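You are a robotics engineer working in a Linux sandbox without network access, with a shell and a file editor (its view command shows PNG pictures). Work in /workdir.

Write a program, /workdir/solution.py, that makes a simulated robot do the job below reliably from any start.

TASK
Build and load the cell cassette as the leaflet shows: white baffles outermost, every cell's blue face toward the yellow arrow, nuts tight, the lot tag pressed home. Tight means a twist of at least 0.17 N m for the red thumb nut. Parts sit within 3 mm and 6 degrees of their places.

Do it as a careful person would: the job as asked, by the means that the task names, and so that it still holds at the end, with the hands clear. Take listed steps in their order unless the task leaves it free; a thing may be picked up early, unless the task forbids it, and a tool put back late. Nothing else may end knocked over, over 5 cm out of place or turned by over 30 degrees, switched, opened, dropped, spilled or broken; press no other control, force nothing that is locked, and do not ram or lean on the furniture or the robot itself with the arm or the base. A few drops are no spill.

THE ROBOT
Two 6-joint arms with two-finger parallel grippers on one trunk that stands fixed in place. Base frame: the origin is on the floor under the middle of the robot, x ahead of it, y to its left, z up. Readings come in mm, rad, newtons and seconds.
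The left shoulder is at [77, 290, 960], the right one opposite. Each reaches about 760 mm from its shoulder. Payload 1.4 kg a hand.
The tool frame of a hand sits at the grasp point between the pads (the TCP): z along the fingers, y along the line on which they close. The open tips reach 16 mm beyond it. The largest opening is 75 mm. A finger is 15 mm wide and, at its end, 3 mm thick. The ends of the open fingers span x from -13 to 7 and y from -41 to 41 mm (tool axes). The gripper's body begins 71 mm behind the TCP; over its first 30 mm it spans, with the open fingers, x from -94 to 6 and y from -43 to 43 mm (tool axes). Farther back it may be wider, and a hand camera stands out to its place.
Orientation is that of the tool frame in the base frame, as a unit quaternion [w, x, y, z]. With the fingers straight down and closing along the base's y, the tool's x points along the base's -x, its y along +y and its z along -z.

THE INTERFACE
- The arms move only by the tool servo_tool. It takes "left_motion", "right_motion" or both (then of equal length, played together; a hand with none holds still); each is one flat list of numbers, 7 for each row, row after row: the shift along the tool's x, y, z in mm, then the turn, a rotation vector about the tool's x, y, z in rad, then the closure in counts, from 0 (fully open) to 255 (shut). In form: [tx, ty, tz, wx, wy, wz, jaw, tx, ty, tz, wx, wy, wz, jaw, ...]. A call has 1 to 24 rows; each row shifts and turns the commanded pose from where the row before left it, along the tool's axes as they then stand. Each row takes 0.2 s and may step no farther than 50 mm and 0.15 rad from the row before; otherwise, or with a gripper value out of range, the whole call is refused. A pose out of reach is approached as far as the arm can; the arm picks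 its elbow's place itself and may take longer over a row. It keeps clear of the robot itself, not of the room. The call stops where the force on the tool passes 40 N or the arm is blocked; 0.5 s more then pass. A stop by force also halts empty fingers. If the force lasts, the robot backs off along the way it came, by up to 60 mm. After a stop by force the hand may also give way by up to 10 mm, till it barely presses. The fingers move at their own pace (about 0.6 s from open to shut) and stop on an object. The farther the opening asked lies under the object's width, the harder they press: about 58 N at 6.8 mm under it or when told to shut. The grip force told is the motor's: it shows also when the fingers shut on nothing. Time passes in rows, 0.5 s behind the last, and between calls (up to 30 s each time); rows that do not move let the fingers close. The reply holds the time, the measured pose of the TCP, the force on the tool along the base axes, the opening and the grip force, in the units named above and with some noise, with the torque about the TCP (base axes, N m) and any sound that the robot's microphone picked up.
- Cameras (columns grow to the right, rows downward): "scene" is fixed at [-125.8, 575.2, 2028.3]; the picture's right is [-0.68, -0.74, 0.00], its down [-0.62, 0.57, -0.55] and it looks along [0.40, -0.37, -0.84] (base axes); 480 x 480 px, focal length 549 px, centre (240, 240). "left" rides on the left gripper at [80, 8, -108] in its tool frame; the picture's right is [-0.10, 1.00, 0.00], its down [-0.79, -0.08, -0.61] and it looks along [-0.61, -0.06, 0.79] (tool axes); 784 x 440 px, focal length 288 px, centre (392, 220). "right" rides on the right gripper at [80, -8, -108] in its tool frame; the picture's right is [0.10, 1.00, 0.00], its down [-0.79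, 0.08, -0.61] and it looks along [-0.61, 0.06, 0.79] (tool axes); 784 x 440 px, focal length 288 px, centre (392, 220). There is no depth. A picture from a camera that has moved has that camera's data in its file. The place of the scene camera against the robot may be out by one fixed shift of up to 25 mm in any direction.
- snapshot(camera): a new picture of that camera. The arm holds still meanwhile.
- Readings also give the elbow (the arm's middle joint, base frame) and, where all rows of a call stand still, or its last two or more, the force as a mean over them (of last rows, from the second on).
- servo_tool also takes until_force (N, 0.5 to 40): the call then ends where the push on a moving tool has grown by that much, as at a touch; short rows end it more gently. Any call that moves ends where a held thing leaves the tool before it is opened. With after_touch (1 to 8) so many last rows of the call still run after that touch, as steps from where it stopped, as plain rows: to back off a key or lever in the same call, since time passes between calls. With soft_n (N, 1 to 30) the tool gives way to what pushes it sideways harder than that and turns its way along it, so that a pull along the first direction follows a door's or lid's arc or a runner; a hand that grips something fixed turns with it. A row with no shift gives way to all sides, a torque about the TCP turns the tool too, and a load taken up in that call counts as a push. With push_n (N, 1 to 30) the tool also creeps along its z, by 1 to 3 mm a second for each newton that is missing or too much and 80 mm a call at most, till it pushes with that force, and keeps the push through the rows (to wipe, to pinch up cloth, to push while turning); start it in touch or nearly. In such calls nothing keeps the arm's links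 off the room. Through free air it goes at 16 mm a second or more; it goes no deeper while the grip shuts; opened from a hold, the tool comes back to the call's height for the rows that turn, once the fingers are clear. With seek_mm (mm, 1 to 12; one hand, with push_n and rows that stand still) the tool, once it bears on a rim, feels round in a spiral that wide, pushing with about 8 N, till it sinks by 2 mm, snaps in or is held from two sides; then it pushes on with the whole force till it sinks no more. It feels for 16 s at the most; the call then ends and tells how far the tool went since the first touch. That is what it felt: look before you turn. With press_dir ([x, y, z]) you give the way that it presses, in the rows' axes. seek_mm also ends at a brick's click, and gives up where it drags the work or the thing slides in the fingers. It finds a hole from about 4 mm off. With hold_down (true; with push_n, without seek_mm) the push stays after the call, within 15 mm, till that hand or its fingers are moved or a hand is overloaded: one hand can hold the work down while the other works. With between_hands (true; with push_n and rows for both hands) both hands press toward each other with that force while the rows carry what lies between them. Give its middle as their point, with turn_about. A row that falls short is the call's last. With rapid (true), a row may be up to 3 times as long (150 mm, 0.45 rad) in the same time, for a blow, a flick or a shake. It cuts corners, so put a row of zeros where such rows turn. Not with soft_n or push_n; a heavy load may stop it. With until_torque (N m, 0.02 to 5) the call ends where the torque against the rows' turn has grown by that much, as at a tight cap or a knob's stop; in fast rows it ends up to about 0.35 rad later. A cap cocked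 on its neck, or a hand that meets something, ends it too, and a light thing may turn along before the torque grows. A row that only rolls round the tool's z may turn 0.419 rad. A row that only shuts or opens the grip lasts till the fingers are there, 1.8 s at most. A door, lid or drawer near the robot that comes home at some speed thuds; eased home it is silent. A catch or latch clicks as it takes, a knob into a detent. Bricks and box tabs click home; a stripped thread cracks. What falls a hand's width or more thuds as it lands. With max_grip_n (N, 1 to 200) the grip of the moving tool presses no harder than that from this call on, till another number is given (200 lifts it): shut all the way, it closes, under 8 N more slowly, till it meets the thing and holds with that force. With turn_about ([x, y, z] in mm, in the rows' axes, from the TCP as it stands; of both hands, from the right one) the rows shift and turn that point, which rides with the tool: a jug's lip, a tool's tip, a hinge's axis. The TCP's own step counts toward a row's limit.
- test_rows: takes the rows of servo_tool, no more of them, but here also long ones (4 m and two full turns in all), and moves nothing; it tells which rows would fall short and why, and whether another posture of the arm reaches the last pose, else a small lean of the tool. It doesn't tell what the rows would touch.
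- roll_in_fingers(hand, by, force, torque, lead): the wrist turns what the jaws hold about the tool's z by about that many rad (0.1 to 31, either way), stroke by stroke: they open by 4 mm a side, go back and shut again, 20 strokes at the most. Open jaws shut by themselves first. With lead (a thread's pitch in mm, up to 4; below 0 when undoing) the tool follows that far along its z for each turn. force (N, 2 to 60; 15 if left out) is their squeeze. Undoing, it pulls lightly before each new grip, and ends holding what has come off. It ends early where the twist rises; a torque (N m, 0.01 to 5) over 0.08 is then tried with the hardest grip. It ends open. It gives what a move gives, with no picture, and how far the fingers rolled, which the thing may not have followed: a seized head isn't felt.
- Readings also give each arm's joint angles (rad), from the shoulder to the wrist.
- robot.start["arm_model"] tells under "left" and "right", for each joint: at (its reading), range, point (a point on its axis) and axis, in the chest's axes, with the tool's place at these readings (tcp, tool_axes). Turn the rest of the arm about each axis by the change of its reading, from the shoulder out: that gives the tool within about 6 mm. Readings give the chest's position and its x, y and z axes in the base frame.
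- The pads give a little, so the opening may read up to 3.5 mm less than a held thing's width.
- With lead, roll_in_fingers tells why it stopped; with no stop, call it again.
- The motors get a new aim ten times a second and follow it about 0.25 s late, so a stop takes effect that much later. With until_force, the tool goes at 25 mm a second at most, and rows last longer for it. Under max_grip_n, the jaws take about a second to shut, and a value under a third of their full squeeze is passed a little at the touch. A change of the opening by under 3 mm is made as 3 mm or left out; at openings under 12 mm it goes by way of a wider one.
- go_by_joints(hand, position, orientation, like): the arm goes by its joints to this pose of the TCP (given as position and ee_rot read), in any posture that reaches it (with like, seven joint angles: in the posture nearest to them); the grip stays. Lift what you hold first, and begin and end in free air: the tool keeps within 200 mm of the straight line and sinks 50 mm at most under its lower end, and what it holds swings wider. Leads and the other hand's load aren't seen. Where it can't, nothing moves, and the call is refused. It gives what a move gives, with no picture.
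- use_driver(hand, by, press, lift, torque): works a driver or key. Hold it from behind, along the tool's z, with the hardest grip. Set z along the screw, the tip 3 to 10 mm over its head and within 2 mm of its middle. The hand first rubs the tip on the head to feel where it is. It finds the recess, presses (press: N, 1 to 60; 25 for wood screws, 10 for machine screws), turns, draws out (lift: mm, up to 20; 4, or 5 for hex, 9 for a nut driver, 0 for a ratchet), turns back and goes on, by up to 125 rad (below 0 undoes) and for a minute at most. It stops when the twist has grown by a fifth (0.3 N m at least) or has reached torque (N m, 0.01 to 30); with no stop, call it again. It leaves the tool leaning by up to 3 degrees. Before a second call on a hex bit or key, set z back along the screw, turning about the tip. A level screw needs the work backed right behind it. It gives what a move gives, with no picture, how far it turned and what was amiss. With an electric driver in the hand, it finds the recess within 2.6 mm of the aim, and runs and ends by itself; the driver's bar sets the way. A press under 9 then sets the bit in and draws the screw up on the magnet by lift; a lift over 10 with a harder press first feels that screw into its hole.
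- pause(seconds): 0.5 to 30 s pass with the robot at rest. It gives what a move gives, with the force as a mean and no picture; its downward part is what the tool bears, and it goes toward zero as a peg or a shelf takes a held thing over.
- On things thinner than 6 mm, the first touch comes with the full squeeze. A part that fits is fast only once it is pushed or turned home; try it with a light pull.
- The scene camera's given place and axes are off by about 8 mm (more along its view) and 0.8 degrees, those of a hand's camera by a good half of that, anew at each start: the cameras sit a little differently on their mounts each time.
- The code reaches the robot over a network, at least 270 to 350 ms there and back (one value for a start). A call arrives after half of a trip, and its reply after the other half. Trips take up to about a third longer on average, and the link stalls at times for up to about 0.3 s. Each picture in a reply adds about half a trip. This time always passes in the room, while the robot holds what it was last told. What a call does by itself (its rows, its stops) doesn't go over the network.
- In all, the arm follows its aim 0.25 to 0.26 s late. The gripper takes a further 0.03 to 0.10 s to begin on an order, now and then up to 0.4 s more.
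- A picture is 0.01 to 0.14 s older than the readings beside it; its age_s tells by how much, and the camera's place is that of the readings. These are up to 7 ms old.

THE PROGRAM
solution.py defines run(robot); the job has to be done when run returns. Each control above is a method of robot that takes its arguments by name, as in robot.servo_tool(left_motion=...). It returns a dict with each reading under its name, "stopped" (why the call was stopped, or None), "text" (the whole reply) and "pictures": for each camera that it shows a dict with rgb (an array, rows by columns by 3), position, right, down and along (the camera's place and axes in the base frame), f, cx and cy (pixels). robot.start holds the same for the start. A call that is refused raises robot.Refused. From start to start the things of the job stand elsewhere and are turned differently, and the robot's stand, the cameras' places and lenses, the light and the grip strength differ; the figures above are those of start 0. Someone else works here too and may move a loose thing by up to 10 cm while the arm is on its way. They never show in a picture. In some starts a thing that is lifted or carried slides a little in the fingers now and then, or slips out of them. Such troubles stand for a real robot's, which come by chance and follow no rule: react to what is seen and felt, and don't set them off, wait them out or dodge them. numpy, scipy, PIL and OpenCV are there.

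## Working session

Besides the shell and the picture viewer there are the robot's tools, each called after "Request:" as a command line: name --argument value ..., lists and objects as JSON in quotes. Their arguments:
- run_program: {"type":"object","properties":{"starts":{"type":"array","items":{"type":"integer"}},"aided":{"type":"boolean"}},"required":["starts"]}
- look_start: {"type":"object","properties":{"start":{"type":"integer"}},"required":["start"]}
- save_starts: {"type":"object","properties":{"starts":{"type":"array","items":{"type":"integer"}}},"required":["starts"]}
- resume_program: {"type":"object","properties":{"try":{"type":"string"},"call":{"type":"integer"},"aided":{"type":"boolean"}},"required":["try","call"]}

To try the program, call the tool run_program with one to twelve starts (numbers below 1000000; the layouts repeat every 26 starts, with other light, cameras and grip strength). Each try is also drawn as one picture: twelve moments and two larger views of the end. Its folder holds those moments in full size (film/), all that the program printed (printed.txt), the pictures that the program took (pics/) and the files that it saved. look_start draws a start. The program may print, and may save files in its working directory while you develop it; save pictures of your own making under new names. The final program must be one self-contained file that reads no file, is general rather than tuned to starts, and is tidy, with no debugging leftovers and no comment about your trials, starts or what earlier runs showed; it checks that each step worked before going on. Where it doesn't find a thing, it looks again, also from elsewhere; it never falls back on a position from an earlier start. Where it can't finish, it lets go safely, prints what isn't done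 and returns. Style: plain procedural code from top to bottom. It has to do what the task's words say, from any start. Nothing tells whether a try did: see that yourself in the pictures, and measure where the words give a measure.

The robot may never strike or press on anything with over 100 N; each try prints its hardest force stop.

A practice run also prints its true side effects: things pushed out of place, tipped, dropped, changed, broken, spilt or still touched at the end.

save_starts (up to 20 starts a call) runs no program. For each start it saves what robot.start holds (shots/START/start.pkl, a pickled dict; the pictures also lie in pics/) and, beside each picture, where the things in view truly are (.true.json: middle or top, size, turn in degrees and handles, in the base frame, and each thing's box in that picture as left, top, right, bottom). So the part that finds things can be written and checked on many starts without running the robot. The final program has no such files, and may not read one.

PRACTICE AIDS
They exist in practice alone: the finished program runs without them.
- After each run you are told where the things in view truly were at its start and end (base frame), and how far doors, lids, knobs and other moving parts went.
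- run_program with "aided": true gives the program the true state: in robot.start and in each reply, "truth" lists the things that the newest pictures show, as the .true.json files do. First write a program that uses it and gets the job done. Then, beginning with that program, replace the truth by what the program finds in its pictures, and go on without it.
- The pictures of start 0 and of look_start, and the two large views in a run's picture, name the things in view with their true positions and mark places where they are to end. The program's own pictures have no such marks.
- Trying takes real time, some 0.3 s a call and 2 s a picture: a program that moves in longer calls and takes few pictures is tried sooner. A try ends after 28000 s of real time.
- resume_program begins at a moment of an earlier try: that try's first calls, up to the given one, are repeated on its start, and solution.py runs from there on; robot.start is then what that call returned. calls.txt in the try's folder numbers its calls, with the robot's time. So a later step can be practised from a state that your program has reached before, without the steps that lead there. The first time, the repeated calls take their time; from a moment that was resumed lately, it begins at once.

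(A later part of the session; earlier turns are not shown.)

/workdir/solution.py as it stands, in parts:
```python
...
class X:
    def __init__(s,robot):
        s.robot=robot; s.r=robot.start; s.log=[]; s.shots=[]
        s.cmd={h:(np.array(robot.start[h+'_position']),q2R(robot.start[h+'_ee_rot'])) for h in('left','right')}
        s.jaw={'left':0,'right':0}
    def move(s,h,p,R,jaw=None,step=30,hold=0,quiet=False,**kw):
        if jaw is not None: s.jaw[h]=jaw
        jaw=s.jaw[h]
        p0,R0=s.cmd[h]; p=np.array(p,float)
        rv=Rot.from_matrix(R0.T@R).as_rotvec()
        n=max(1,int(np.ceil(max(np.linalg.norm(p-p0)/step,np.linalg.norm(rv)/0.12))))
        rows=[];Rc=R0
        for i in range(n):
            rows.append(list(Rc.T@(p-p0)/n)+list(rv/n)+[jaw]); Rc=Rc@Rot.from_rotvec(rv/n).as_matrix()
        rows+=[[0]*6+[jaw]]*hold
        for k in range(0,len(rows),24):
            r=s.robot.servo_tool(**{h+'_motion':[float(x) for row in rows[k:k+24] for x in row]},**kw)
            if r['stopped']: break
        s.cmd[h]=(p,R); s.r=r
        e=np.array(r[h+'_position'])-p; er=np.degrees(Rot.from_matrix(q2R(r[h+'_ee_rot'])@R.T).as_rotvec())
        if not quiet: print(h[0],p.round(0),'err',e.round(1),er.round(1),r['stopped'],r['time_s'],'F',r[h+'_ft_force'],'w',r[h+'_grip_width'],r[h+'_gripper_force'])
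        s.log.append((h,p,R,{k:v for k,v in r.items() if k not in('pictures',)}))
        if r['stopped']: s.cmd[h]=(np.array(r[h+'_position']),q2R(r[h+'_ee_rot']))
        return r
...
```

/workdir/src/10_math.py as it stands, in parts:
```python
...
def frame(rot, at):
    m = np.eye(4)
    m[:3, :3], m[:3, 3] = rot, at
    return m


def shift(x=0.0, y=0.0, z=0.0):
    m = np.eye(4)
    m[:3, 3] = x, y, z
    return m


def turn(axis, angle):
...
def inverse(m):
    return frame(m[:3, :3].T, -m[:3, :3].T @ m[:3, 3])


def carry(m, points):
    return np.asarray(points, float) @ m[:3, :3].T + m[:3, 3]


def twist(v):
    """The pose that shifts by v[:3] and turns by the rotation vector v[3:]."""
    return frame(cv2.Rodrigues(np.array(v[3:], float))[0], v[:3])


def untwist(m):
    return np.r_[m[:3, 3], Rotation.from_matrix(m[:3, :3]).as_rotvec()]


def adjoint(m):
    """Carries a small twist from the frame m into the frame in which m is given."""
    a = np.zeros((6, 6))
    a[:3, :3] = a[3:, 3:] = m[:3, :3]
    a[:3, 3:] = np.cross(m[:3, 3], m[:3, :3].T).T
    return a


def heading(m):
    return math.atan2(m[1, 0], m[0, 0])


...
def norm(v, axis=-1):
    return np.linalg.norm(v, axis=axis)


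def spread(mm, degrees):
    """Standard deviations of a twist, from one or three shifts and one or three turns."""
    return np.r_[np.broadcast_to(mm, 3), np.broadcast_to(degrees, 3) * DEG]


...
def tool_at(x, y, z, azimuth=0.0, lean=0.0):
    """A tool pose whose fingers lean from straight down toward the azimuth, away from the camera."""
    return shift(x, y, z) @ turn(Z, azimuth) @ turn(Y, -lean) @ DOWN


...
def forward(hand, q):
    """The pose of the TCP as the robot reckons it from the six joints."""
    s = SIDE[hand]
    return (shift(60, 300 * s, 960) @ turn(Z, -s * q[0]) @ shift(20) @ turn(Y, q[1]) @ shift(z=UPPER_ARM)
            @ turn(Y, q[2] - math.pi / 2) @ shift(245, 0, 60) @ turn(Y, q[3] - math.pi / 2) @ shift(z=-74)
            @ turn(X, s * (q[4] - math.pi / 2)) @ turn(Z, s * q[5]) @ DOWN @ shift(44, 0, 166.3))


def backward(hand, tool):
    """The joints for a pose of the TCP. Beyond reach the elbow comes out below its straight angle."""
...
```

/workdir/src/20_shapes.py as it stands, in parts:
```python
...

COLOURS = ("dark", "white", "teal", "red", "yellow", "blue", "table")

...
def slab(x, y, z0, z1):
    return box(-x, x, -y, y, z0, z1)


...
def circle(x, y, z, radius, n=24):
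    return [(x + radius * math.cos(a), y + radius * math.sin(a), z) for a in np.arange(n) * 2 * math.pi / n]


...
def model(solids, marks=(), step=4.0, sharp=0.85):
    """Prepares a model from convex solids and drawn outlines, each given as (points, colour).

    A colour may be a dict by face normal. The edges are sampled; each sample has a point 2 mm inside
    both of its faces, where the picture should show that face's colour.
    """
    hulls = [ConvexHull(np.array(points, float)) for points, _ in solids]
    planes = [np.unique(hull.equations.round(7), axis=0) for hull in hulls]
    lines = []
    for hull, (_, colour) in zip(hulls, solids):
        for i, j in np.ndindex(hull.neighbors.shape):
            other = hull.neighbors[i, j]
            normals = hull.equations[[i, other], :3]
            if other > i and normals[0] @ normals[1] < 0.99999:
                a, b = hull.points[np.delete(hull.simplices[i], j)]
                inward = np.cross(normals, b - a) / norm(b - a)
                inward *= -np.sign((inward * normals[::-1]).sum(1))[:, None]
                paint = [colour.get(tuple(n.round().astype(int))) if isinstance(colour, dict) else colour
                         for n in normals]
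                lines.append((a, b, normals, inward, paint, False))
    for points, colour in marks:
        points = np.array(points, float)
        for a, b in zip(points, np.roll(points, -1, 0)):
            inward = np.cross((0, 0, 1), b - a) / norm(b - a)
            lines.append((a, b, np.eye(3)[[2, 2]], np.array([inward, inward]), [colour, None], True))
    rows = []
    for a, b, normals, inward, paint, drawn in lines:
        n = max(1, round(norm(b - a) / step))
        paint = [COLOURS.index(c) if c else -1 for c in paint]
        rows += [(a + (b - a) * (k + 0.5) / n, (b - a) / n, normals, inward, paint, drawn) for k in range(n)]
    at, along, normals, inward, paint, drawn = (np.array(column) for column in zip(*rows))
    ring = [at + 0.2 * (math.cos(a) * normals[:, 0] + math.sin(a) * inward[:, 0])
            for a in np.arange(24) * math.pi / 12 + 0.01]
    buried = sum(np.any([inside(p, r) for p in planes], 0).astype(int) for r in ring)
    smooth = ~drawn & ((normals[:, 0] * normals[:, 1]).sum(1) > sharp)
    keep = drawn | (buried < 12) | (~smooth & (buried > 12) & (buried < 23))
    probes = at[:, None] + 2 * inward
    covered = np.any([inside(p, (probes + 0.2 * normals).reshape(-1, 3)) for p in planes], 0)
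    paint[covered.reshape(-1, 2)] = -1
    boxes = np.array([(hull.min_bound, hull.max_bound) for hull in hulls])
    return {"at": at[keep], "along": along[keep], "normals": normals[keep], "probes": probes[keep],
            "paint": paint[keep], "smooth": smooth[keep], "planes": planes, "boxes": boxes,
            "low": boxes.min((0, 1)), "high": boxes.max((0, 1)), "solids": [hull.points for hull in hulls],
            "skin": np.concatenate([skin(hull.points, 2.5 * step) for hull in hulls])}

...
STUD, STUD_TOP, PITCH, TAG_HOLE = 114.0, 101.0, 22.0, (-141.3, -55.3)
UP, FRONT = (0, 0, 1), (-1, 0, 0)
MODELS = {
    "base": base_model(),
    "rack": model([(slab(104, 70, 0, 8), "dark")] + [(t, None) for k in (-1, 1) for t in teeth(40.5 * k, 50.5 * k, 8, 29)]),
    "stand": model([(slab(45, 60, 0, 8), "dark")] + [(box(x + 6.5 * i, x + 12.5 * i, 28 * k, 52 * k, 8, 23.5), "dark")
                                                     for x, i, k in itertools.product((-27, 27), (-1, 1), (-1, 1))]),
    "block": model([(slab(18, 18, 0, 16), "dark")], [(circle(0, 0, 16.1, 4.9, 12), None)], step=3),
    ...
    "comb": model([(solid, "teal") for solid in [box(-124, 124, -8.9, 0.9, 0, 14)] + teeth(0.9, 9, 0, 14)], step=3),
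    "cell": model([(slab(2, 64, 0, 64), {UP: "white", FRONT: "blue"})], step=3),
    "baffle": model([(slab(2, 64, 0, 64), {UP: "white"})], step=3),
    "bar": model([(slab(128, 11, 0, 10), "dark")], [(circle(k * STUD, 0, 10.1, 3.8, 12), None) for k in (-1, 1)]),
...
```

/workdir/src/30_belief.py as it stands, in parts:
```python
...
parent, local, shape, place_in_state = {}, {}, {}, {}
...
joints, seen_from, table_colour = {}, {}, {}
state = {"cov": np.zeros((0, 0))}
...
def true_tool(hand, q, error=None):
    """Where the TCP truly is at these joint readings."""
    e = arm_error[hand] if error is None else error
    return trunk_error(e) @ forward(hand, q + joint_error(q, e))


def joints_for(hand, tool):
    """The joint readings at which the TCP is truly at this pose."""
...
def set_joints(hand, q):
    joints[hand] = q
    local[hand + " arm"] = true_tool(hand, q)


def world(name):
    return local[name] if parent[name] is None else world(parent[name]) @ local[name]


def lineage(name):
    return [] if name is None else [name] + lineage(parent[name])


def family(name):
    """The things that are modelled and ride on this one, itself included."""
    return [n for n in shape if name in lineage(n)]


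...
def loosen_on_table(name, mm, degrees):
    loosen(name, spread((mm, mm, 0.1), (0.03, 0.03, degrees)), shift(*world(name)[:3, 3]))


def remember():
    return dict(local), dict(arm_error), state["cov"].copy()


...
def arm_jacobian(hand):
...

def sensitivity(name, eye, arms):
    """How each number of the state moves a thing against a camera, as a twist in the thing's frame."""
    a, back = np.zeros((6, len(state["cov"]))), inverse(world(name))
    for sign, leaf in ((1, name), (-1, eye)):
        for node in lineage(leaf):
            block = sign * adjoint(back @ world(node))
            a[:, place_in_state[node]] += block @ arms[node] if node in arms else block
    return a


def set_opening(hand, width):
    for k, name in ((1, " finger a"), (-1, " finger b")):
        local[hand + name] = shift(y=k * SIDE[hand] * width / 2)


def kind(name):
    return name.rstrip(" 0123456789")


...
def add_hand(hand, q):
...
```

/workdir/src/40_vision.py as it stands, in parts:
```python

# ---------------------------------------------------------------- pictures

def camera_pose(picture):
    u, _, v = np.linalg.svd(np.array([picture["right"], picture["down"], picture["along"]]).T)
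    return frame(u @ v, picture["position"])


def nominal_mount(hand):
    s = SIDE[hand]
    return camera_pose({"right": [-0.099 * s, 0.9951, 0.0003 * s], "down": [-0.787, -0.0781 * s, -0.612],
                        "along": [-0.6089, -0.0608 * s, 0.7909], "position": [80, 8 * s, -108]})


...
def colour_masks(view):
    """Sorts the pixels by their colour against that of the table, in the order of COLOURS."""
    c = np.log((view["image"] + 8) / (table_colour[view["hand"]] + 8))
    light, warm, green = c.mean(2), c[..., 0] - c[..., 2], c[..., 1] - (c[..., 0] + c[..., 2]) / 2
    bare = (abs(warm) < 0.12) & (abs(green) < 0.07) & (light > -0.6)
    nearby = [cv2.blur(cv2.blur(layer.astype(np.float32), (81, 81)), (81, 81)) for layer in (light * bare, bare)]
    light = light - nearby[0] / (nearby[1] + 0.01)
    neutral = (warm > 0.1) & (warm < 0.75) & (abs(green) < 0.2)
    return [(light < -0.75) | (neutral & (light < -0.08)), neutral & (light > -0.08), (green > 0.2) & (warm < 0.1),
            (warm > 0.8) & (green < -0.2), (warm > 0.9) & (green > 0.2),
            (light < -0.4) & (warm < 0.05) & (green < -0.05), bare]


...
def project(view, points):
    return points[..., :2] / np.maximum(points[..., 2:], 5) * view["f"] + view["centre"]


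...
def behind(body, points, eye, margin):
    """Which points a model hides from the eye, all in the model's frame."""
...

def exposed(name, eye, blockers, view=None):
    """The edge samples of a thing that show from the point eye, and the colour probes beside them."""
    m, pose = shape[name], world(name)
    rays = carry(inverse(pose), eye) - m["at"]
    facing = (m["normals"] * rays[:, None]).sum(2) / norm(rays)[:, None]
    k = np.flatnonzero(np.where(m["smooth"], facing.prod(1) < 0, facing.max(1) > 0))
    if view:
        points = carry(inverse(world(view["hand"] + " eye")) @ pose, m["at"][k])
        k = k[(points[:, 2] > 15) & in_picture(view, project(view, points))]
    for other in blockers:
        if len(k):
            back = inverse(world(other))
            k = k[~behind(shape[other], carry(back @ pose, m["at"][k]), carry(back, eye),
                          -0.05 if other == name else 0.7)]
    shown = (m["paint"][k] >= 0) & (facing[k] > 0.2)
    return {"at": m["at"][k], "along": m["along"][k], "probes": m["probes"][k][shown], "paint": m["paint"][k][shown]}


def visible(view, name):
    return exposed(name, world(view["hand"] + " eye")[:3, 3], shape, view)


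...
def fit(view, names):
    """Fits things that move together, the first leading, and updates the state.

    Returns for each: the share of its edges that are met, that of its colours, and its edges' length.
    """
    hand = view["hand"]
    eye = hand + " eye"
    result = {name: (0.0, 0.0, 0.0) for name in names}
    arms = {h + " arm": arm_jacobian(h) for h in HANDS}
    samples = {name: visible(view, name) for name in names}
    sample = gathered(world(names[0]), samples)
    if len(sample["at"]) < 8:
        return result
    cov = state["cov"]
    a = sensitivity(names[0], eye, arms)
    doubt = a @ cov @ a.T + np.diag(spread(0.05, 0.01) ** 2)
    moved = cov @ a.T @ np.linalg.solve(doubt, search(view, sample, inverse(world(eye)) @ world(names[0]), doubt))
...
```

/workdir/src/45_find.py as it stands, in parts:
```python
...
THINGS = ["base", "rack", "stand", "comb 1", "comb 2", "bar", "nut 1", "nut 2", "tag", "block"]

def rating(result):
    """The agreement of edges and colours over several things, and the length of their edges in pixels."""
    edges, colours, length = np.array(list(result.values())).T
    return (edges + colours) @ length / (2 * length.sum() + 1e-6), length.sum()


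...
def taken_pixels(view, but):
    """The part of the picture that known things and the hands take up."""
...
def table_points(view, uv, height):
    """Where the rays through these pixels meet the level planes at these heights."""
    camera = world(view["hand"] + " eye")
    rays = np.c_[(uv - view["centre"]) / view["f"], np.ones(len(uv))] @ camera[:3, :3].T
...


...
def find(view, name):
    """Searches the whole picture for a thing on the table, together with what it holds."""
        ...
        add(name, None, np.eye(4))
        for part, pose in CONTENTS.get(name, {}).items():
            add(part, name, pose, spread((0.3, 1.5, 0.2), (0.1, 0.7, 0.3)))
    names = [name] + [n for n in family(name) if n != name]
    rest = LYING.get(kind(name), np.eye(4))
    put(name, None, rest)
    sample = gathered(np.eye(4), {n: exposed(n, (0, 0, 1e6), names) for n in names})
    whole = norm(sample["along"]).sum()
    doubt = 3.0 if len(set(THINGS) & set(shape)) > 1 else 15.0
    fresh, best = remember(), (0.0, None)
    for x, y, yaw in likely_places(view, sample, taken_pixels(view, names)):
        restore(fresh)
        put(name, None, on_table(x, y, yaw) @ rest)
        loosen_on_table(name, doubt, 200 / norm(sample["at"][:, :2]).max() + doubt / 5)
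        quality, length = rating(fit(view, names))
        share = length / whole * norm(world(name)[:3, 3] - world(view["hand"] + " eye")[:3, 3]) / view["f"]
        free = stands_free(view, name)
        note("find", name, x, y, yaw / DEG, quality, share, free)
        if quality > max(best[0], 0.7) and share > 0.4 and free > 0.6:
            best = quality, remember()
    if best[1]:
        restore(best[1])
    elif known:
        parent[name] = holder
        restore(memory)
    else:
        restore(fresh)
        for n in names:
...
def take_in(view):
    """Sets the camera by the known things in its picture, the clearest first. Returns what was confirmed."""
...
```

```bash
cd /workdir && python3 - <<'E'
s=open('src/20_shapes.py').read()
s=s.replace('"blue", "table")','"blue", "table", "grey")')
s=s.replace('''                lines.append((a, b, normals, inward, paint, False))''','''                inward *= np.minimum(((hull.points - a) @ inward.T).max(0) / 2, 7)[:, None]
                lines.append((a, b, normals, inward, paint, False))''')
s=s.replace("inward = np.cross((0, 0, 1), b - a) / norm(b - a)","inward = 2 * np.cross((0, 0, 1), b - a) / norm(b - a)")
s=s.replace("math.sin(a) * inward[:, 0])","math.sin(a) * inward[:, 0] / norm(inward[:, :1]))")
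s=s.replace("probes = at[:, None] + 2 * inward","probes = at[:, None] + inward")
s=s.replace("each sample has a point 2 mm inside\n    both of its faces","each sample has a probe inside\n    both of its faces")
s=s.replace('UP, FRONT = (0, 0, 1), (-1, 0, 0)','UP, FRONT, BACK = (0, 0, 1), (-1, 0, 0), (1, 0, 0)')
s=s.replace('{UP: "white", FRONT: "blue"}','{UP: "white", FRONT: "blue", BACK: "grey"}').replace('''(slab(2, 64, 0, 64), {UP: "white"})''','''(slab(2, 64, 0, 64), {UP: "white", FRONT: "grey", BACK: "grey"})''')
open('src/20_shapes.py','w').write(s)
s=open('src/40_vision.py').read()
s=s.replace("(green < -0.05), bare]","(green < -0.05), bare, neutral]")
s=s.replace('''    shown = (m["paint"][k] >= 0) & (facing[k] > 0.2)
    return {"at": m["at"][k], "along": m["along"][k], "probes": m["probes"][k][shown], "paint": m["paint"][k][shown]}
''','''    return {"at": m["at"][k], "along": m["along"][k], "probes": probes[shown], "paint": m["paint"][k][painted][shown]}
''')
s=s.replace('''    for other in blockers:
        if len(k):
            back = inverse(world(other))
            k = k[~behind(shape[other], carry(back @ pose, m["at"][k]), carry(back, eye),
                          -0.05 if other == name else 0.7)]
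''','''    k = k[unhidden(name, m["at"][k], eye, blockers)]
    painted = (m["paint"][k] >= 0) & (facing[k] > 0.2)
    probes = m["probes"][k][painted]
    shown = unhidden(name, probes, eye, blockers)
''')
s=s.replace('''def exposed(''','''def unhidden(name, points, eye, blockers):
    """The indices of those points of a thing that none of the blockers hides from the point eye."""
    k, pose = np.arange(len(points)), world(name)
    for other in blockers:
        if len(k):
            back = inverse(world(other))
            k = k[~behind(shape[other], carry(back @ pose, points[k]), carry(back, eye), -0.05 if other == name else 0.7)]
    return k


def exposed(''')
open('src/40_vision.py','w').write(s)
s=open('src/30_belief.py').read()
s=s.replace('''def sensitivity(name, eye, arms):''','''def arm_jacobians():
    return {hand + " arm": arm_jacobian(hand) for hand in HANDS}


def sensitivity(name, eye, arms):''')
s=s.replace('''def set_opening(''','''def tie(name, eye, arms):
    """Lets a thing's place on the table share the doubt about the camera that it was read from."""
    level, part = adjoint(inverse(world(name)) @ shift(*world(name)[:3, 3])), place_in_state[name]
    f = np.eye(len(state["cov"]))
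    f[part] -= level @ np.diag([1, 1, 0, 0, 0, 1]) @ np.linalg.inv(level) @ sensitivity(name, eye, arms)
    state["cov"] = f @ state["cov"] @ f.T


def set_opening(''')
open('src/30_belief.py','w').write(s)
s=open('src/40_vision.py').read()
s=s.replace('arms = {h + " arm": arm_jacobian(h) for h in HANDS}','arms = arm_jacobians()')
open('src/40_vision.py','w').write(s)
s=open('src/45_find.py').read()
s=s.replace('''    doubt = 3.0 if len(set(THINGS) & set(shape)) > 1 else 15.0
    fresh, best = remember(), (0.0, None)''','''    fresh, best, arms = remember(), (0.0, None), arm_jacobians()''')
s=s.replace('''        loosen_on_table(name, doubt, 200 / norm(sample["at"][:, :2]).max() + doubt / 5)''','''        tie(name, view["hand"] + " eye", arms)
        loosen_on_table(name, 4, 250 / norm(sample["at"][:, :2]).max())''')
s=s.replace('''        if quality > max(best[0], 0.7) and share > 0.4 and free > 0.6:
            best = quality, remember()''','''        if quality > 0.8 and share > 0.45 and free > 0.65 and quality + 0.3 * free > best[0]:
            best = quality + 0.3 * free, remember()''')
s+='''

def mark_leaflet(view):
    """Notes where something white that is no part stands on the table, as the leaflet does."""
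    white = (view["maps"][8 + COLOURS.index("white")] == 0) & ~taken_pixels(view, ())
    white = cv2.morphologyEx(white.astype(np.uint8), cv2.MORPH_OPEN, np.ones((5, 5))) > 0
    feet = table_points(view, np.argwhere(white & (view["maps"][8 + COLOURS.index("table")] < 4))[:, ::-1], TABLE)
    leaflet.extend(feet[(feet[:, 0] > 560) & (feet[:, 0] < 860) & (abs(feet[:, 1]) < 450), :2])
'''
s=s.replace('''

def rating''','''leaflet = []


def rating''',1)
open('src/45_find.py','w').write(s)
E
cat > src/50_motion.py <<'E'


# ---------------------------------------------------------------- moving the arms

PLAY = np.array([5.5, 13, 6, 6, 8, 6]) / 1000
aim, taut, droop, closure, opening, held = {}, {}, {}, {}, {}, {}


def read_pose(reply, hand):
    w, x, y, z = reply[hand + "_ee_rot"]
    return frame(Rotation.from_quat([x, y, z, w]).as_matrix(), reply[hand + "_position"])


def read(reply):
    state["reply"] = reply
    for hand in HANDS:
        set_joints(hand, backward(hand, read_pose(reply, hand)))
        opening[hand] = reply[hand + "_grip_width"]
        set_opening(hand, opening[hand])


def lose_aim(hand):
    """Takes the commanded pose to be where the hand is, as after a stop."""
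    aim[hand], taut[hand], droop[hand] = forward(hand, joints[hand]), np.zeros(6), np.zeros(6)


def send(robot, poses, **options):
    """Plays commanded poses, as many for each hand. Returns why it was stopped, or None."""
    for first in range(0, len(next(iter(poses.values()))), 24):
        motions = {hand + "_motion": [] for hand in poses}
        for hand in poses:
            for pose in poses[hand][first:first + 24]:
                motions[hand + "_motion"] += untwist(inverse(aim[hand]) @ pose).tolist() + [closure[hand]]
                aim[hand] = pose
        read(robot.servo_tool(**motions, **options))
        if state["reply"]["stopped"]:
            note("stopped", state["reply"]["stopped"])
            for hand in poses:
                lose_aim(hand)
            return state["reply"]["stopped"]
    return None


def stride(a, b):
    """The length of a step between two poses, a turn counting as an arc of 300 mm radius."""
    step = untwist(inverse(a) @ b)
    return max(norm(step[:3]), 300 * norm(step[3:]))


def densified(way, step=0.03):
    pieces = [np.linspace(a, b, int(abs(b - a).max() / step) + 2)[1:] for a, b in zip(way, way[1:])]
    return np.concatenate([way[:1]] + pieces)


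def follow(robot, paths, pace=26.0, free=True, **options):
    """Moves along joint paths, at most pace mm a row, leading each joint by its friction play.

    In free air, what the joints then miss is taken for droop and made up for in the next move.
    """
    ways, lengths = {}, {}
    for hand, path in paths.items():
        ways[hand] = densified(np.array([joints[hand]] + list(path)))
        poses = [forward(hand, q) for q in ways[hand]]
        lengths[hand] = np.cumsum([0] + [stride(a, b) + 1e-9 for a, b in zip(poses, poses[1:])])
    count = math.ceil(max(length[-1] for length in lengths.values()) / pace)
    progress = np.cumsum([0.4] + [1] * count + [0.4] if count > 1 else [1])
    poses = {hand: [] for hand in paths}
    for hand, way in ways.items():
        before = way[0]
        for s in progress / progress[-1] * lengths[hand][-1]:
            q = np.array([np.interp(s, lengths[hand], column) for column in way.T])
            moves = abs(q - before) > 2e-4
            taut[hand], before = np.where(moves, np.sign(q - before), taut[hand]), np.where(moves, q, before)
            poses[hand].append(forward(hand, q + taut[hand] * PLAY + droop[hand]))
    stopped = send(robot, poses, **options)
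    for hand in paths if free and not stopped else ():
        droop[hand] = (backward(hand, aim[hand]) - joints[hand] - taut[hand] * PLAY).clip(-0.05, 0.05)
    return stopped


def straight(hand, start, end):
    """The joint path that takes the TCP along a straight line between two true poses."""
    count = int(stride(start, end) / 10) + 1
    spin = untwist(inverse(start) @ end)
    return [joints_for(hand, start @ twist(spin * (k + 1) / count)) for k in range(count)]


def slide(robot, hand, pose, pace=12.0, free=True, **options):
    return follow(robot, {hand: straight(hand, world(hand), pose)}, pace, free, **options)


def settle(robot, hand, pose, within=0.3, tries=4):
    """Corrects the pose in free air until the readings say that the TCP is there."""
    for _ in range(tries):
        miss = untwist(inverse(world(hand)) @ pose)
        miss[3:] -= miss[3:].clip(-0.002, 0.002)
        if norm(miss[:3]) < within and norm(miss[3:]) < within / 120:
            return
        slide(robot, hand, world(hand) @ twist(miss))


def set_jaws(robot, hand, width, **options):
    closure[hand] = float(np.clip(255 * (1 - width / 75), 0, 255))
    send(robot, {hand: [aim[hand]] * 2}, **options)


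# ---------------------------------------------------------------- keeping clear

CHEST = np.array([[(-200, -420, 860), (135, 420, 965)], [(-200, -120, 0), (100, 120, 965)]], float)


def obstacles(hand, ignored=()):
    """All that a hand must not run into: for each thing its inverse pose and its boxes."""
    room = [(inverse(world(name)), shape[name]["boxes"]) for name in shape
            if hand not in lineage(name) and name not in ignored]
    feet = np.array(leaflet).reshape(-1, 2)
    for y in range(-450, 450, 30):
        x = feet[abs(feet[:, 1] - y - 15) < 15, 0]
        if len(x) > 20:
            room.append((turn(Y, -0.2) @ shift(-np.median(x), -y, -TABLE), np.array([[(0, -10, 0), (90, 40, 400)]])))
    return [(back, boxes, boxes.min((0, 1)) - 25, boxes.max((0, 1)) + 25) for back, boxes in room + [(np.eye(4), CHEST)]]


def hand_points(hand, width):
    """Points on a hand at this opening and on what it holds, in the tool's frame."""
    set_opening(hand, width)
    points = [carry(inverse(world(hand)) @ world(name), shape[name]["skin"]) for name in family(hand)]
    set_opening(hand, opening[hand])
    return np.concatenate(points)


def gap(points, room):
    """The least distance of the points from the table and the obstacles, up to 25 mm."""
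    least = min(25.0, points[:, 2].min() - TABLE)
    middle = (points.min(0) + points.max(0)) / 2
    radius = norm(points.max(0) - middle)
    for back, boxes, low, high in room:
        centre = carry(back, middle)
        if norm(centre - centre.clip(low, high)) < radius:
            near = carry(back, points)
            near = near[((near > low) & (near < high)).all(1), None]
            if len(near):
                least = min(least, norm(near - near.clip(boxes[:, 0], boxes[:, 1])).min())
    return least


def route(hand, end):
    """The shortest of some arched joint paths that keeps clear of the room, else the clearest."""
    start, room = joints[hand], obstacles(hand)
    points = hand_points(hand, opening[hand])
    ends = [true_tool(hand, q) for q in (start, end)]
    gaps = [gap(carry(pose, points), room) for pose in ends]
    best = -np.inf, None
    for rise, fold in ((0, 0), (0.08, 0), (0.16, 0), (0.1, 0.4), (0.27, 0), (0.22, 0.4), (0.4, 0.2), (0.3, 0.8)):
        arch = np.array([0, -rise - fold * 0.55, fold, rise - fold * 0.45, 0, 0])
        way = [(q + arch).clip(np.minimum(LOWEST, q), np.maximum(HIGHEST, q)) for q in (start, end)] + [end]
        spare = 0.0
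        for q in densified(np.array([start] + way), 0.05):
            pose = true_tool(hand, q)
            needed = min([18.0] + [g - 2 + 0.2 * norm(pose[:3, 3] - e[:3, 3]) for g, e in zip(gaps, ends)])
            spare = min(spare, gap(carry(pose, points), room) - needed)
            if spare <= best[0]:
                break
        if spare > best[0]:
            best = spare, way
        if spare == 0:
            break
    if best[0] < 0:
        note("tight route", hand, best[0])
    return best[1]


def travel(robot, hand, pose):
    return follow(robot, {hand: route(hand, joints_for(hand, pose))})
E
cat > src/55_survey.py <<'E'


# ---------------------------------------------------------------- looking round

LOOKOUTS = [(270, 90, 980, -10, 5), (450, 180, 980, -5, 25), (300, 340, 990, 0, 5), (400, 480, 980, -10, 20)]


def picture(robot, hand):
    return make_view(hand, robot.snapshot(camera=hand)["pictures"][hand], opening[hand])


def mirrored(hand, x, y, z, azimuth, lean):
    return tool_at(x, y * SIDE[hand], z, azimuth * SIDE[hand] * DEG, lean * DEG)


def park(robot, hand):
    """Takes a hand out to its own side, unless it is there."""
    if world(hand)[1, 3] * SIDE[hand] < 400 or world(hand)[2, 3] < 900:
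        travel(robot, hand, mirrored(hand, 330, 460, 970, 0, 5))


def wake(robot):
    """Sets up both arms and finds each camera's mount from the fingers in its first picture."""
    for hand in HANDS:
        add_hand(hand, backward(hand, read_pose(robot.start, hand)))
        lose_aim(hand)
        closure[hand] = 0.0
    read(robot.start)
    for hand in HANDS:
        fit(make_view(hand, robot.start["pictures"][hand], opening[hand]), [hand + " finger a", hand + " finger b"])


def survey(robot):
    """Looks over the table with both hands, and again from other places while something is missing."""
    for attempt in range(4):
        for hand in HANDS:
            park(robot, OTHER[hand])
            set_jaws(robot, hand, 0)
            for lookout in LOOKOUTS:
                travel(robot, hand, mirrored(hand, *lookout + rng.uniform(-1, 1, 5) * (30, 70, 15, 25, 8) * (attempt > 0)))
                view = picture(robot, hand)
                confirmed = take_in(view)
                for name in THINGS:
                    if name not in shape and (name == "base" or "base" in shape):
                        find(view, name)
                if any(confirmed.values()):
                    mark_leaflet(view)
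                trace(view, "survey")
                if attempt and all(name in shape for name in THINGS):
                    return True
        if all(name in shape for name in THINGS):
            return True
    return False
E
cat > dev/hooks.py <<'E'


# DEV
import pickle, time, os
_log=open('log.txt','w'); _n=[0]; _calls=[0]
np.set_printoptions(precision=2,suppress=True,linewidth=200)
def note(*a):
    print(_calls[0],state.get('reply',{}).get('time_s'),*[round(float(x),2) if isinstance(x,(float,np.floating)) else x for x in a],file=_log,flush=True)
_DICTS=('parent','local','place_in_state','arm_error','joints','seen_from','table_colour','aim','taut','droop','closure','opening','held')
def _dump():
    g=globals(); d={k:dict(g[k]) for k in _DICTS}; d['shape']=list(shape); d['leaflet']=np.float32(leaflet)
    d['state']={k:(v if k!='reply' else {a:b for a,b in v.items() if a not in('pictures','arm_model')}) for k,v in state.items()}
    for k in g.get('_EXTRA',()): d[k]=g[k]
    return d
def _load(d):
    g=globals()
    if 'left body' not in shape:
        for h in HANDS: add_hand(h,d['joints'][h])
    for k in _DICTS: g[k].clear(); g[k].update(d[k])
    for n in list(shape):
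        if n not in d['shape']: del shape[n]
    for n in d['shape']:
        if n not in shape: shape[n]=MODELS[kind(n)]
    leaflet[:]=list(d['leaflet']); state.clear(); state.update(d['state'])
    for k in g.get('_EXTRA',()):
        if k in d: g[k].clear(); (g[k].extend if isinstance(g[k],list) else g[k].update)(d[k])
def checkpoint(label):
    note('CHECKPOINT',label); pickle.dump(_dump(),open(f'cp_{_calls[0]:04d}_{label.replace(" ","")}.pkl','wb'))
_mv=make_view
def make_view(hand,pic,width):
    import gzip
    d=_dump(); d['pic']={k:v for k,v in pic.items() if k!='rgb'}; d['args']=(hand,width); d['leaflet']=d['leaflet'][:0]
    with gzip.open(f'st_{_calls[0]:04d}_{hand}.gz','wb',1) as f: pickle.dump(d,f)
    v=_mv(hand,pic,width); v['rgb']=pic['rgb']; v['call']=_calls[0]; return v
def trace(view,label=''):
    im=cv2.resize(view['rgb'],None,fx=2,fy=2,interpolation=cv2.INTER_CUBIC); im=(255*(im/max(1,np.percentile(view['rgb'],99.5))).clip(0,1)**.7).astype(np.uint8)
    for i,n in enumerate(n for n in shape if n.split()[0] not in HANDS):
        uv=project(view,carry(inverse(world(view['hand']+' eye'))@world(n),visible(view,n)['at']))
        for u,v in uv: cv2.circle(im,(int(((u+.5)*2-.5)*16),int(((v+.5)*2-.5)*16)),14,[(255,0,0),(0,255,0),(255,0,255)][i%3],-1,cv2.LINE_AA,4)
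    im=im[::-1,::-1,::-1].copy(); cv2.putText(im,f"{view['call']} {view['hand']} {label}",(8,30),0,1,(0,255,255),2)
    cv2.imwrite(f"ov_{view['call']:04d}.jpg",im,[cv2.IMWRITE_JPEG_QUALITY,85])
class _R:
    def __init__(s,r): s.r=r; s.start=r.start; s.Refused=r.Refused
    def __getattr__(s,k):
        def f(**kw):
            o=getattr(s.r,k)(**kw); _calls[0]+=1
            if o.get('truth'): state['truth']=o['truth']
            extra=[l for l in o['text'].split('\n') if not l.startswith(('left','right','chest','time_s','truth'))]
            if extra and k!='snapshot': note('TEXT',k,' | '.join(extra)[:400])
            return o
        return f
E
cat > build.py <<'E'
import glob,sys
src=''.join(open(f).read() for f in sorted(glob.glob('src/*.py')))
src+=open('dev/hooks.py').read()
if len(sys.argv)>1: src+='\n'+open(sys.argv[1]).read()
src+='''
_run=run
def run(robot):
    import traceback
    try: _run(_R(robot))
    except Exception: print(traceback.format_exc()[-900:]); note(traceback.format_exc())
'''
compile(src,'solution.py','exec'); open('solution.py','w').write(src)
E
cat > exp/e6.py <<'E'
def run(robot):
    wake(robot); print(survey(robot)); checkpoint('survey')
    h='left'; travel(robot,h,world('base')@shift(-60*np.sign(-heading(world('base'))),0,150)@inverse(frame(world('base')[:3,:3],(0,0,0)))@tool_at(0,0,0,0,30*DEG))
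    for i in range(3):
        a=read_pose(state['reply'],h); p=robot.snapshot(camera=h)['pictures'][h]; b=camera_pose(p)@inverse(nominal_mount(h))
        if not i: a0=a
        note('rest',untwist(inverse(a0)@a)*[1,1,1,1e3,1e3,1e3],untwist(inverse(a0)@b)*[1,1,1,1e3,1e3,1e3]); read(robot.pause(seconds=.5))
    T0=world(h)
    for i in range(12):
        T=T0@twist(rng.normal(size=6)*spread(2,.4))
        for j in range(3):
            settle(robot,h,T,tries=1); note('settle',i,j,untwist(inverse(world(h))@T)*[1,1,1,1e3,1e3,1e3])
        A=inverse(world('base'))@world(h); v=picture(robot,h); r=fit(v,['base']); note('vis',r['base'][0],untwist(inverse(A)@inverse(world('base'))@world(h))*[1,1,1,1e3,1e3,1e3])
E
cat > dev/mock.py <<'E'
import sys,os,pickle,glob
os.makedirs('/tmp/mock',exist_ok=True); os.chdir('/tmp/mock')
exec(compile(open('/workdir/solution.py').read(),'solution.py','exec'))
st=pickle.load(open('/workdir/shots/0/start.pkl','rb')); S=pickle.load(open('/workdir/runs/012_start0/log.pkl','rb'))
class M:
    start=st; Refused=KeyError; n=0
    P={h:read_pose(st,h) for h in HANDS}; w={h:75. for h in HANDS}
    def rep(s):
        o={'stopped':None,'text':'','time_s':0}
        for h in HANDS:
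            q=Rotation.from_matrix(s.P[h][:3,:3]).as_quat(); o[h+'_position']=s.P[h][:3,3]; o[h+'_ee_rot']=q[[3,0,1,2]]; o[h+'_grip_width']=s.w[h]
        return o
    def servo_tool(s,**k):
        for h in HANDS:
            R=np.array(k.get(h+'_motion',[])).reshape(-1,7); assert len(R)<=24
            for r in R: assert norm(r[:3])<=50 and norm(r[3:6])<=.15,r; s.P[h]=s.P[h]@twist(r[:6]); s.w[h]=75*(1-r[6]/255)
        return s.rep()
    def pause(s,**k): return s.rep()
    def snapshot(s,camera):
        s.n+=1; return {'text':'','pictures':{camera:S[(2,3,1,0)[s.n%4-1]+4*(camera=='right')]}}
run(M())
E
python3 build.py exp/e6.py && time python3 dev/mock.py && grep -v "^[0-9]* [0-9.]* find" /tmp/mock/log.txt | head -20; grep "find rack" /tmp/mock/log.txt
```

```text
Traceback (most recent call last):
  File "solution.py", line 1143, in run
  File "solution.py", line 1127, in run
  File "solution.py", line 1060, in survey
  File "solution.py", line 1020, in travel
  File "solution.py", line 921, in follow
  File "solution.py", line 881, in send
  File "solution.py", line 1119, in f
  File "/workdir/dev/mock.py", line 16, in servo_tool
    for r in R: assert norm(r[:3])<=50 and norm(r[3:6])<=.15,r; s.P[h]=s.P[h]@twist(r[:6]); s.w[h]=75*(1-r[6]/255)
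                       ^^^^^^^^^^^^^^^^^^^^^^^^^^^^^^^^^^^^^
AssertionError: [ 23.77 -11.71  12.37   0.08   0.17  -0.   255.  ]

1 0.0 TEXT servo_tool 
2 0 TEXT servo_tool 
4 0 TEXT servo_tool 
6 0 TEXT servo_tool 
7 0 Traceback (most recent call last):
  File "solution.py", line 1143, in run
  File "solution.py", line 1127, in run
  File "solution.py", line 1060, in survey
  File "solution.py", line 1020, in travel
  File "solution.py", line 921, in follow
  File "solution.py", line 881, in send
  File "solution.py", line 1119, in f
  File "/workdir/dev/mock.py", line 16, in servo_tool
    for r in R: assert norm(r[:3])<=50 and norm(r[3:6])<=.15,r; s.P[h]=s.P[h]@twist(r[:6]); s.w[h]=75*(1-r[6]/255)
                       ^^^^^^^^^^^^^^^^^^^^^^^^^^^^^^^^^^^^^
AssertionError: [ 23.77 -11.71  12.37   0.08   0.17  -0.   255.  ]

5 0 find rack 783.35 290.82 12.18 0.5 0.68 0.03
5 0 find rack 779.47 256.91 -163.33 0.63 0.82 0.0
5 0 find rack 788.21 291.41 -164.26 0.62 0.69 0.02
5 0 find rack 777.13 282.89 7.32 0.51 0.68 0.02
5 0 find rack 758.68 283.77 10.34 0.5 0.68 0.04
7 0 find rack 509.95 -237.27 181.86 0.86 1.12 1.0
7 0 find rack 510.64 -239.66 2.28 0.99 1.12 1.0
7 0 find rack 509.52 -228.96 185.39 0.87 1.12 1.0
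7 0 find rack 531.82 -235.93 1.99 0.84 1.18 0.83
7 0 find rack 509.68 -217.48 182.31 0.77 1.14 1.0
real	0m14.302s
user	0m22.413s
sys	0m0.241s
```

```bash
cd /workdir && python3 - <<'E'
s=open('src/50_motion.py').read()
a=s.index('def send'); b=s.index('def densified')
s=s[:a]+'''def stride(a, b):
    """The length of a step between two poses, a turn counting as an arc of 300 mm radius."""
    step = untwist(inverse(a) @ b)
    return max(norm(step[:3]), 300 * norm(step[3:]))


def between(a, b, count):
    """Poses on the straight way from a to b, ending with b."""
    step = untwist(inverse(a) @ b)
    return [a @ twist(step * (k + 1) / count) for k in range(count)]


def send(robot, poses, **options):
    """Plays commanded poses, as many for each hand. Returns why it was stopped, or None."""
    rows = {hand: [] for hand in poses}
    for goals in zip(*poses.values()):
        count = int(max(stride(aim[hand], goal) for hand, goal in zip(poses, goals)) / 44) + 1
        for hand, goal in zip(poses, goals):
            for pose in between(aim[hand], goal, count):
                rows[hand] += untwist(inverse(aim[hand]) @ pose).tolist() + [closure[hand]]
                aim[hand] = pose
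    for first in range(0, max(map(len, rows.values())), 24 * 7):
        read(robot.servo_tool(**{hand + "_motion": rows[hand][first:first + 24 * 7] for hand in rows}, **options))
        if state["reply"]["stopped"]:
            note("stopped", state["reply"]["stopped"])
            for hand in poses:
                lose_aim(hand)
            break
    return state["reply"]["stopped"]


'''+s[b:]
s=s.replace('''    count = int(stride(start, end) / 10) + 1
    spin = untwist(inverse(start) @ end)
    return [joints_for(hand, start @ twist(spin * (k + 1) / count)) for k in range(count)]''','''    return [joints_for(hand, pose) for pose in between(start, end, int(stride(start, end) / 10) + 1)]''')
open('src/50_motion.py','w').write(s)
E
sed -i "s/extra=\[l for l in o\['text'\].split('\\\\n') if not/extra=[l for l in o['text'].split('\\\\n') if l and not/" dev/hooks.py; python3 build.py exp/e6.py && time python3 dev/mock.py && grep -v "^[0-9]* [0-9.]* find" /tmp/mock/log.txt | head -8
```

```text
True
18 0 CHECKPOINT survey
20 0 rest [0. 0. 0. 0. 0. 0.] [ 141.04  -31.21 -173.9    58.36  613.48  111.31]
22 0 rest [0. 0. 0. 0. 0. 0.] [-15.96  92.97 -49.37  83.79 177.16  90.51]
24 0 rest [0. 0. 0. 0. 0. 0.] [ 143.39  217.08 -192.      8.71  619.14  -56.76]
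26 0 settle 0 0 [  9.26   1.22  10.77 -12.95  20.76   7.13]
27 0 settle 0 1 [ -9.13  -1.12 -10.88   8.95 -20.75  -4.91]
28 0 settle 0 2 [ 9.27  0.52 10.78 -8.84 20.8  -7.07]
29 0 vis 0.89 [ 103.2   390.74 -123.83  185.62  604.01  323.33]
real	0m23.720s
user	0m37.009s
sys	0m0.302s
```

Request:
run_program --starts '[0,1,2,3]'

```text
start 0: the program ran to its end; ended at 106 s after 73 calls; force stops 0; side effects: none; picture: runs/013_start0/film.png
truly, at the start (base frame, mm): cassette base middle [483.0, 70.0, 790.0], turned -96.0 degrees; end plate middle [465.0, 427.0, 781.0], turned -92.0 degrees; side comb middle [423.0, 285.0, 747.0], turned 8.0 degrees; end plate middle [463.0, 373.0, 781.0], turned -92.0 degrees; side comb middle [532.0, 502.0, 747.0], turned -168.0 degrees; baffle plate middle [587.0, -232.0, 780.0], turned -89.0 degrees; half-cut solar cell middle [433.0, -236.0, 780.0], turned -89.0 degrees; half-cut solar cell middle [455.0, -235.0, 780.0], turned -89.0 degrees; half-cut solar cell middle [477.0, -235.0, 780.0], turned -89.0 degrees; half-cut solar cell middle [499.0, -234.0, 780.0], turned -89.0 degrees; half-cut solar cell middle [521.0, -234.0, 780.0], turned -89.0 degrees; half-cut solar cell middle [543.0, -233.0, 780.0], turned -89.0 degrees; half-cut solar cell middle [565.0, -233.0, 780.0], turned -89.0 degrees; baffle plate middle [609.0, -232.0, 780.0], turned -89.0 degrees; locking bar middle [285.0, -7.0, 745.0], turned -87.0 degrees; red thumb nut middle [323.0, -318.0, 747.0], turned -87.0 degrees
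truly, at the end (base frame, mm): cassette base middle [483.0, 70.0, 790.0], turned -96.0 degrees; end plate middle [465.0, 427.0, 781.0], turned -92.0 degrees; side comb middle [423.0, 285.0, 747.0], turned 8.0 degrees; end plate middle [463.0, 373.0, 781.0], turned -92.0 degrees; side comb middle [532.0, 502.0, 747.0], turned -168.0 degrees; baffle plate middle [587.0, -232.0, 780.0], turned -89.0 degrees; half-cut solar cell middle [433.0, -236.0, 780.0], turned -89.0 degrees; half-cut solar cell middle [455.0, -235.0, 780.0], turned -89.0 degrees; half-cut solar cell middle [477.0, -235.0, 780.0], turned -89.0 degrees; half-cut solar cell middle [499.0, -234.0, 780.0], turned -89.0 degrees; half-cut solar cell middle [521.0, -234.0, 780.0], turned -89.0 degrees; half-cut solar cell middle [543.0, -233.0, 780.0], turned -89.0 degrees; half-cut solar cell middle [565.0, -233.0, 780.0], turned -89.0 degrees; baffle plate middle [609.0, -232.0, 780.0], turned -89.0 degrees; locking bar middle [285.0, -7.0, 745.0], turned -87.0 degrees; red thumb nut middle [323.0, -318.0, 747.0], turned -87.0 degrees
True

start 1: the program ran to its end; ended at 106 s after 73 calls; force stops 0; side effects: none; picture: runs/013_start1/film.png
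truly, at the start (base frame, mm): cassette base middle [460.0, -27.0, 790.0], turned -88.0 degrees; end plate middle [486.0, 321.0, 781.0], turned -85.0 degrees; side comb middle [433.0, 149.0, 747.0], turned 3.0 degrees; end plate middle [491.0, 268.0, 781.0], turned -85.0 degrees; side comb middle [468.0, 203.0, 747.0], turned -3.0 degrees; baffle plate middle [551.0, -284.0, 780.0], turned -83.0 degrees; half-cut solar cell middle [398.0, -303.0, 780.0], turned -83.0 degrees; half-cut solar cell middle [420.0, -300.0, 780.0], turned -83.0 degrees; half-cut solar cell middle [442.0, -298.0, 780.0], turned -83.0 degrees; half-cut solar cell middle [464.0, -295.0, 780.0], turned -83.0 degrees; half-cut solar cell middle [486.0, -292.0, 780.0], turned -83.0 degrees; half-cut solar cell middle [507.0, -289.0, 780.0], turned -83.0 degrees; half-cut solar cell middle [529.0, -286.0, 780.0], turned -83.0 degrees; baffle plate middle [573.0, -281.0, 780.0], turned -83.0 degrees; locking bar middle [308.0, -42.0, 745.0], turned -92.0 degrees; red thumb nut middle [321.0, -206.0, 747.0], turned -70.0 degrees
truly, at the end (base frame, mm): cassette base middle [460.0, -27.0, 790.0], turned -88.0 degrees; end plate middle [486.0, 321.0, 781.0], turned -85.0 degrees; side comb middle [433.0, 149.0, 747.0], turned 3.0 degrees; end plate middle [491.0, 268.0, 781.0], turned -85.0 degrees; side comb middle [468.0, 203.0, 747.0], turned -3.0 degrees; baffle plate middle [551.0, -284.0, 780.0], turned -83.0 degrees; half-cut solar cell middle [398.0, -303.0, 780.0], turned -83.0 degrees; half-cut solar cell middle [420.0, -300.0, 780.0], turned -83.0 degrees; half-cut solar cell middle [442.0, -298.0, 780.0], turned -83.0 degrees; half-cut solar cell middle [464.0, -295.0, 780.0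], turned -83.0 degrees; half-cut solar cell middle [486.0, -292.0, 780.0], turned -83.0 degrees; half-cut solar cell middle [507.0, -289.0, 780.0], turned -83.0 degrees; half-cut solar cell middle [529.0, -286.0, 780.0], turned -83.0 degrees; baffle plate middle [573.0, -281.0, 780.0], turned -83.0 degrees; locking bar middle [308.0, -42.0, 745.0], turned -92.0 degrees; red thumb nut middle [321.0, -206.0, 747.0], turned -70.0 degrees
True

start 2: the program ran to its end; ended at 107 s after 73 calls; force stops 0; side effects: none; picture: runs/013_start2/film.png
truly, at the start (base frame, mm): cassette base middle [498.0, 40.0, 790.0], turned 96.0 degrees; end plate middle [532.0, 411.0, 781.0], turned -86.0 degrees; side comb middle [551.0, 242.0, 747.0], turned -171.0 degrees; end plate middle [536.0, 357.0, 781.0], turned -86.0 degrees; side comb middle [510.0, 299.0, 747.0], turned 0.0 degrees; baffle plate middle [596.0, -237.0, 780.0], turned -86.0 degrees; half-cut solar cell middle [442.0, -247.0, 780.0], turned -86.0 degrees; half-cut solar cell middle [464.0, -245.0, 780.0], turned -86.0 degrees; half-cut solar cell middle [486.0, -244.0, 780.0], turned -86.0 degrees; half-cut solar cell middle [508.0, -243.0, 780.0], turned -86.0 degrees; half-cut solar cell middle [530.0, -241.0, 780.0], turned -86.0 degrees; half-cut solar cell middle [552.0, -240.0, 780.0], turned -86.0 degrees; half-cut solar cell middle [574.0, -238.0, 780.0], turned -86.0 degrees; baffle plate middle [618.0, -235.0, 780.0], turned -86.0 degrees; locking bar middle [351.0, 130.0, 745.0], turned -91.0 degrees; red thumb nut middle [383.0, -175.0, 747.0], turned 92.0 degrees
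truly, at the end (base frame, mm): cassette base middle [498.0, 40.0, 790.0], turned 96.0 degrees; end plate middle [532.0, 411.0, 781.0], turned -86.0 degrees; side comb middle [551.0, 242.0, 747.0], turned -171.0 degrees; end plate middle [536.0, 357.0, 781.0], turned -86.0 degrees; side comb middle [510.0, 299.0, 747.0], turned 0.0 degrees; baffle plate middle [596.0, -237.0, 780.0], turned -86.0 degrees; half-cut solar cell middle [442.0, -247.0, 780.0], turned -86.0 degrees; half-cut solar cell middle [464.0, -245.0, 780.0], turned -86.0 degrees; half-cut solar cell middle [486.0, -244.0, 780.0], turned -86.0 degrees; half-cut solar cell middle [508.0, -243.0, 780.0], turned -86.0 degrees; half-cut solar cell middle [530.0, -241.0, 780.0], turned -86.0 degrees; half-cut solar cell middle [552.0, -240.0, 780.0], turned -86.0 degrees; half-cut solar cell middle [574.0, -238.0, 780.0], turned -86.0 degrees; baffle plate middle [618.0, -235.0, 780.0], turned -86.0 degrees; locking bar middle [351.0, 130.0, 745.0], turned -91.0 degrees; red thumb nut middle [383.0, -175.0, 747.0], turned 92.0 degrees
True

start 3: the program ran to its end; ended at 103 s after 73 calls; force stops 0; side effects: none; picture: runs/013_start3/film.png
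truly, at the start (base frame, mm): cassette base middle [470.0, 71.0, 790.0], turned -80.0 degrees; end plate middle [619.0, 489.0, 781.0], turned -92.0 degrees; side comb middle [510.0, 291.0, 747.0], turned 1.0 degrees; end plate middle [617.0, 435.0, 781.0], turned -92.0 degrees; side comb middle [574.0, 355.0, 747.0], turned 6.0 degrees; baffle plate middle [603.0, -219.0, 780.0], turned -98.0 degrees; half-cut solar cell middle [451.0, -198.0, 780.0], turned -98.0 degrees; half-cut solar cell middle [473.0, -201.0, 780.0], turned -98.0 degrees; half-cut solar cell middle [494.0, -204.0, 780.0], turned -98.0 degrees; half-cut solar cell middle [516.0, -207.0, 780.0], turned -98.0 degrees; half-cut solar cell middle [538.0, -210.0, 780.0], turned -98.0 degrees; half-cut solar cell middle [560.0, -213.0, 780.0], turned -98.0 degrees; half-cut solar cell middle [582.0, -216.0, 780.0], turned -98.0 degrees; baffle plate middle [625.0, -222.0, 780.0], turned -98.0 degrees; locking bar middle [317.0, 347.0, 745.0], turned -85.0 degrees; red thumb nut middle [369.0, -268.0, 747.0], turned -137.0 degrees
truly, at the end (base frame, mm): cassette base middle [470.0, 71.0, 790.0], turned -80.0 degrees; end plate middle [619.0, 489.0, 781.0], turned -92.0 degrees; side comb middle [510.0, 291.0, 747.0], turned 1.0 degrees; end plate middle [617.0, 435.0, 781.0], turned -92.0 degrees; side comb middle [574.0, 355.0, 747.0], turned 6.0 degrees; baffle plate middle [603.0, -219.0, 780.0], turned -98.0 degrees; half-cut solar cell middle [451.0, -198.0, 780.0], turned -98.0 degrees; half-cut solar cell middle [473.0, -201.0, 780.0], turned -98.0 degrees; half-cut solar cell middle [494.0, -204.0, 780.0], turned -98.0 degrees; half-cut solar cell middle [516.0, -207.0, 780.0],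 turned -98.0 degrees; half-cut solar cell middle [538.0, -210.0, 780.0], turned -98.0 degrees; half-cut solar cell middle [560.0, -213.0, 780.0], turned -98.0 degrees; half-cut solar cell middle [582.0, -216.0, 780.0], turned -98.0 degrees; baffle plate middle [625.0, -222.0, 780.0], turned -98.0 degrees; locking bar middle [317.0, 347.0, 745.0], turned -85.0 degrees; red thumb nut middle [369.0, -268.0, 747.0], turned -137.0 degrees
True
```

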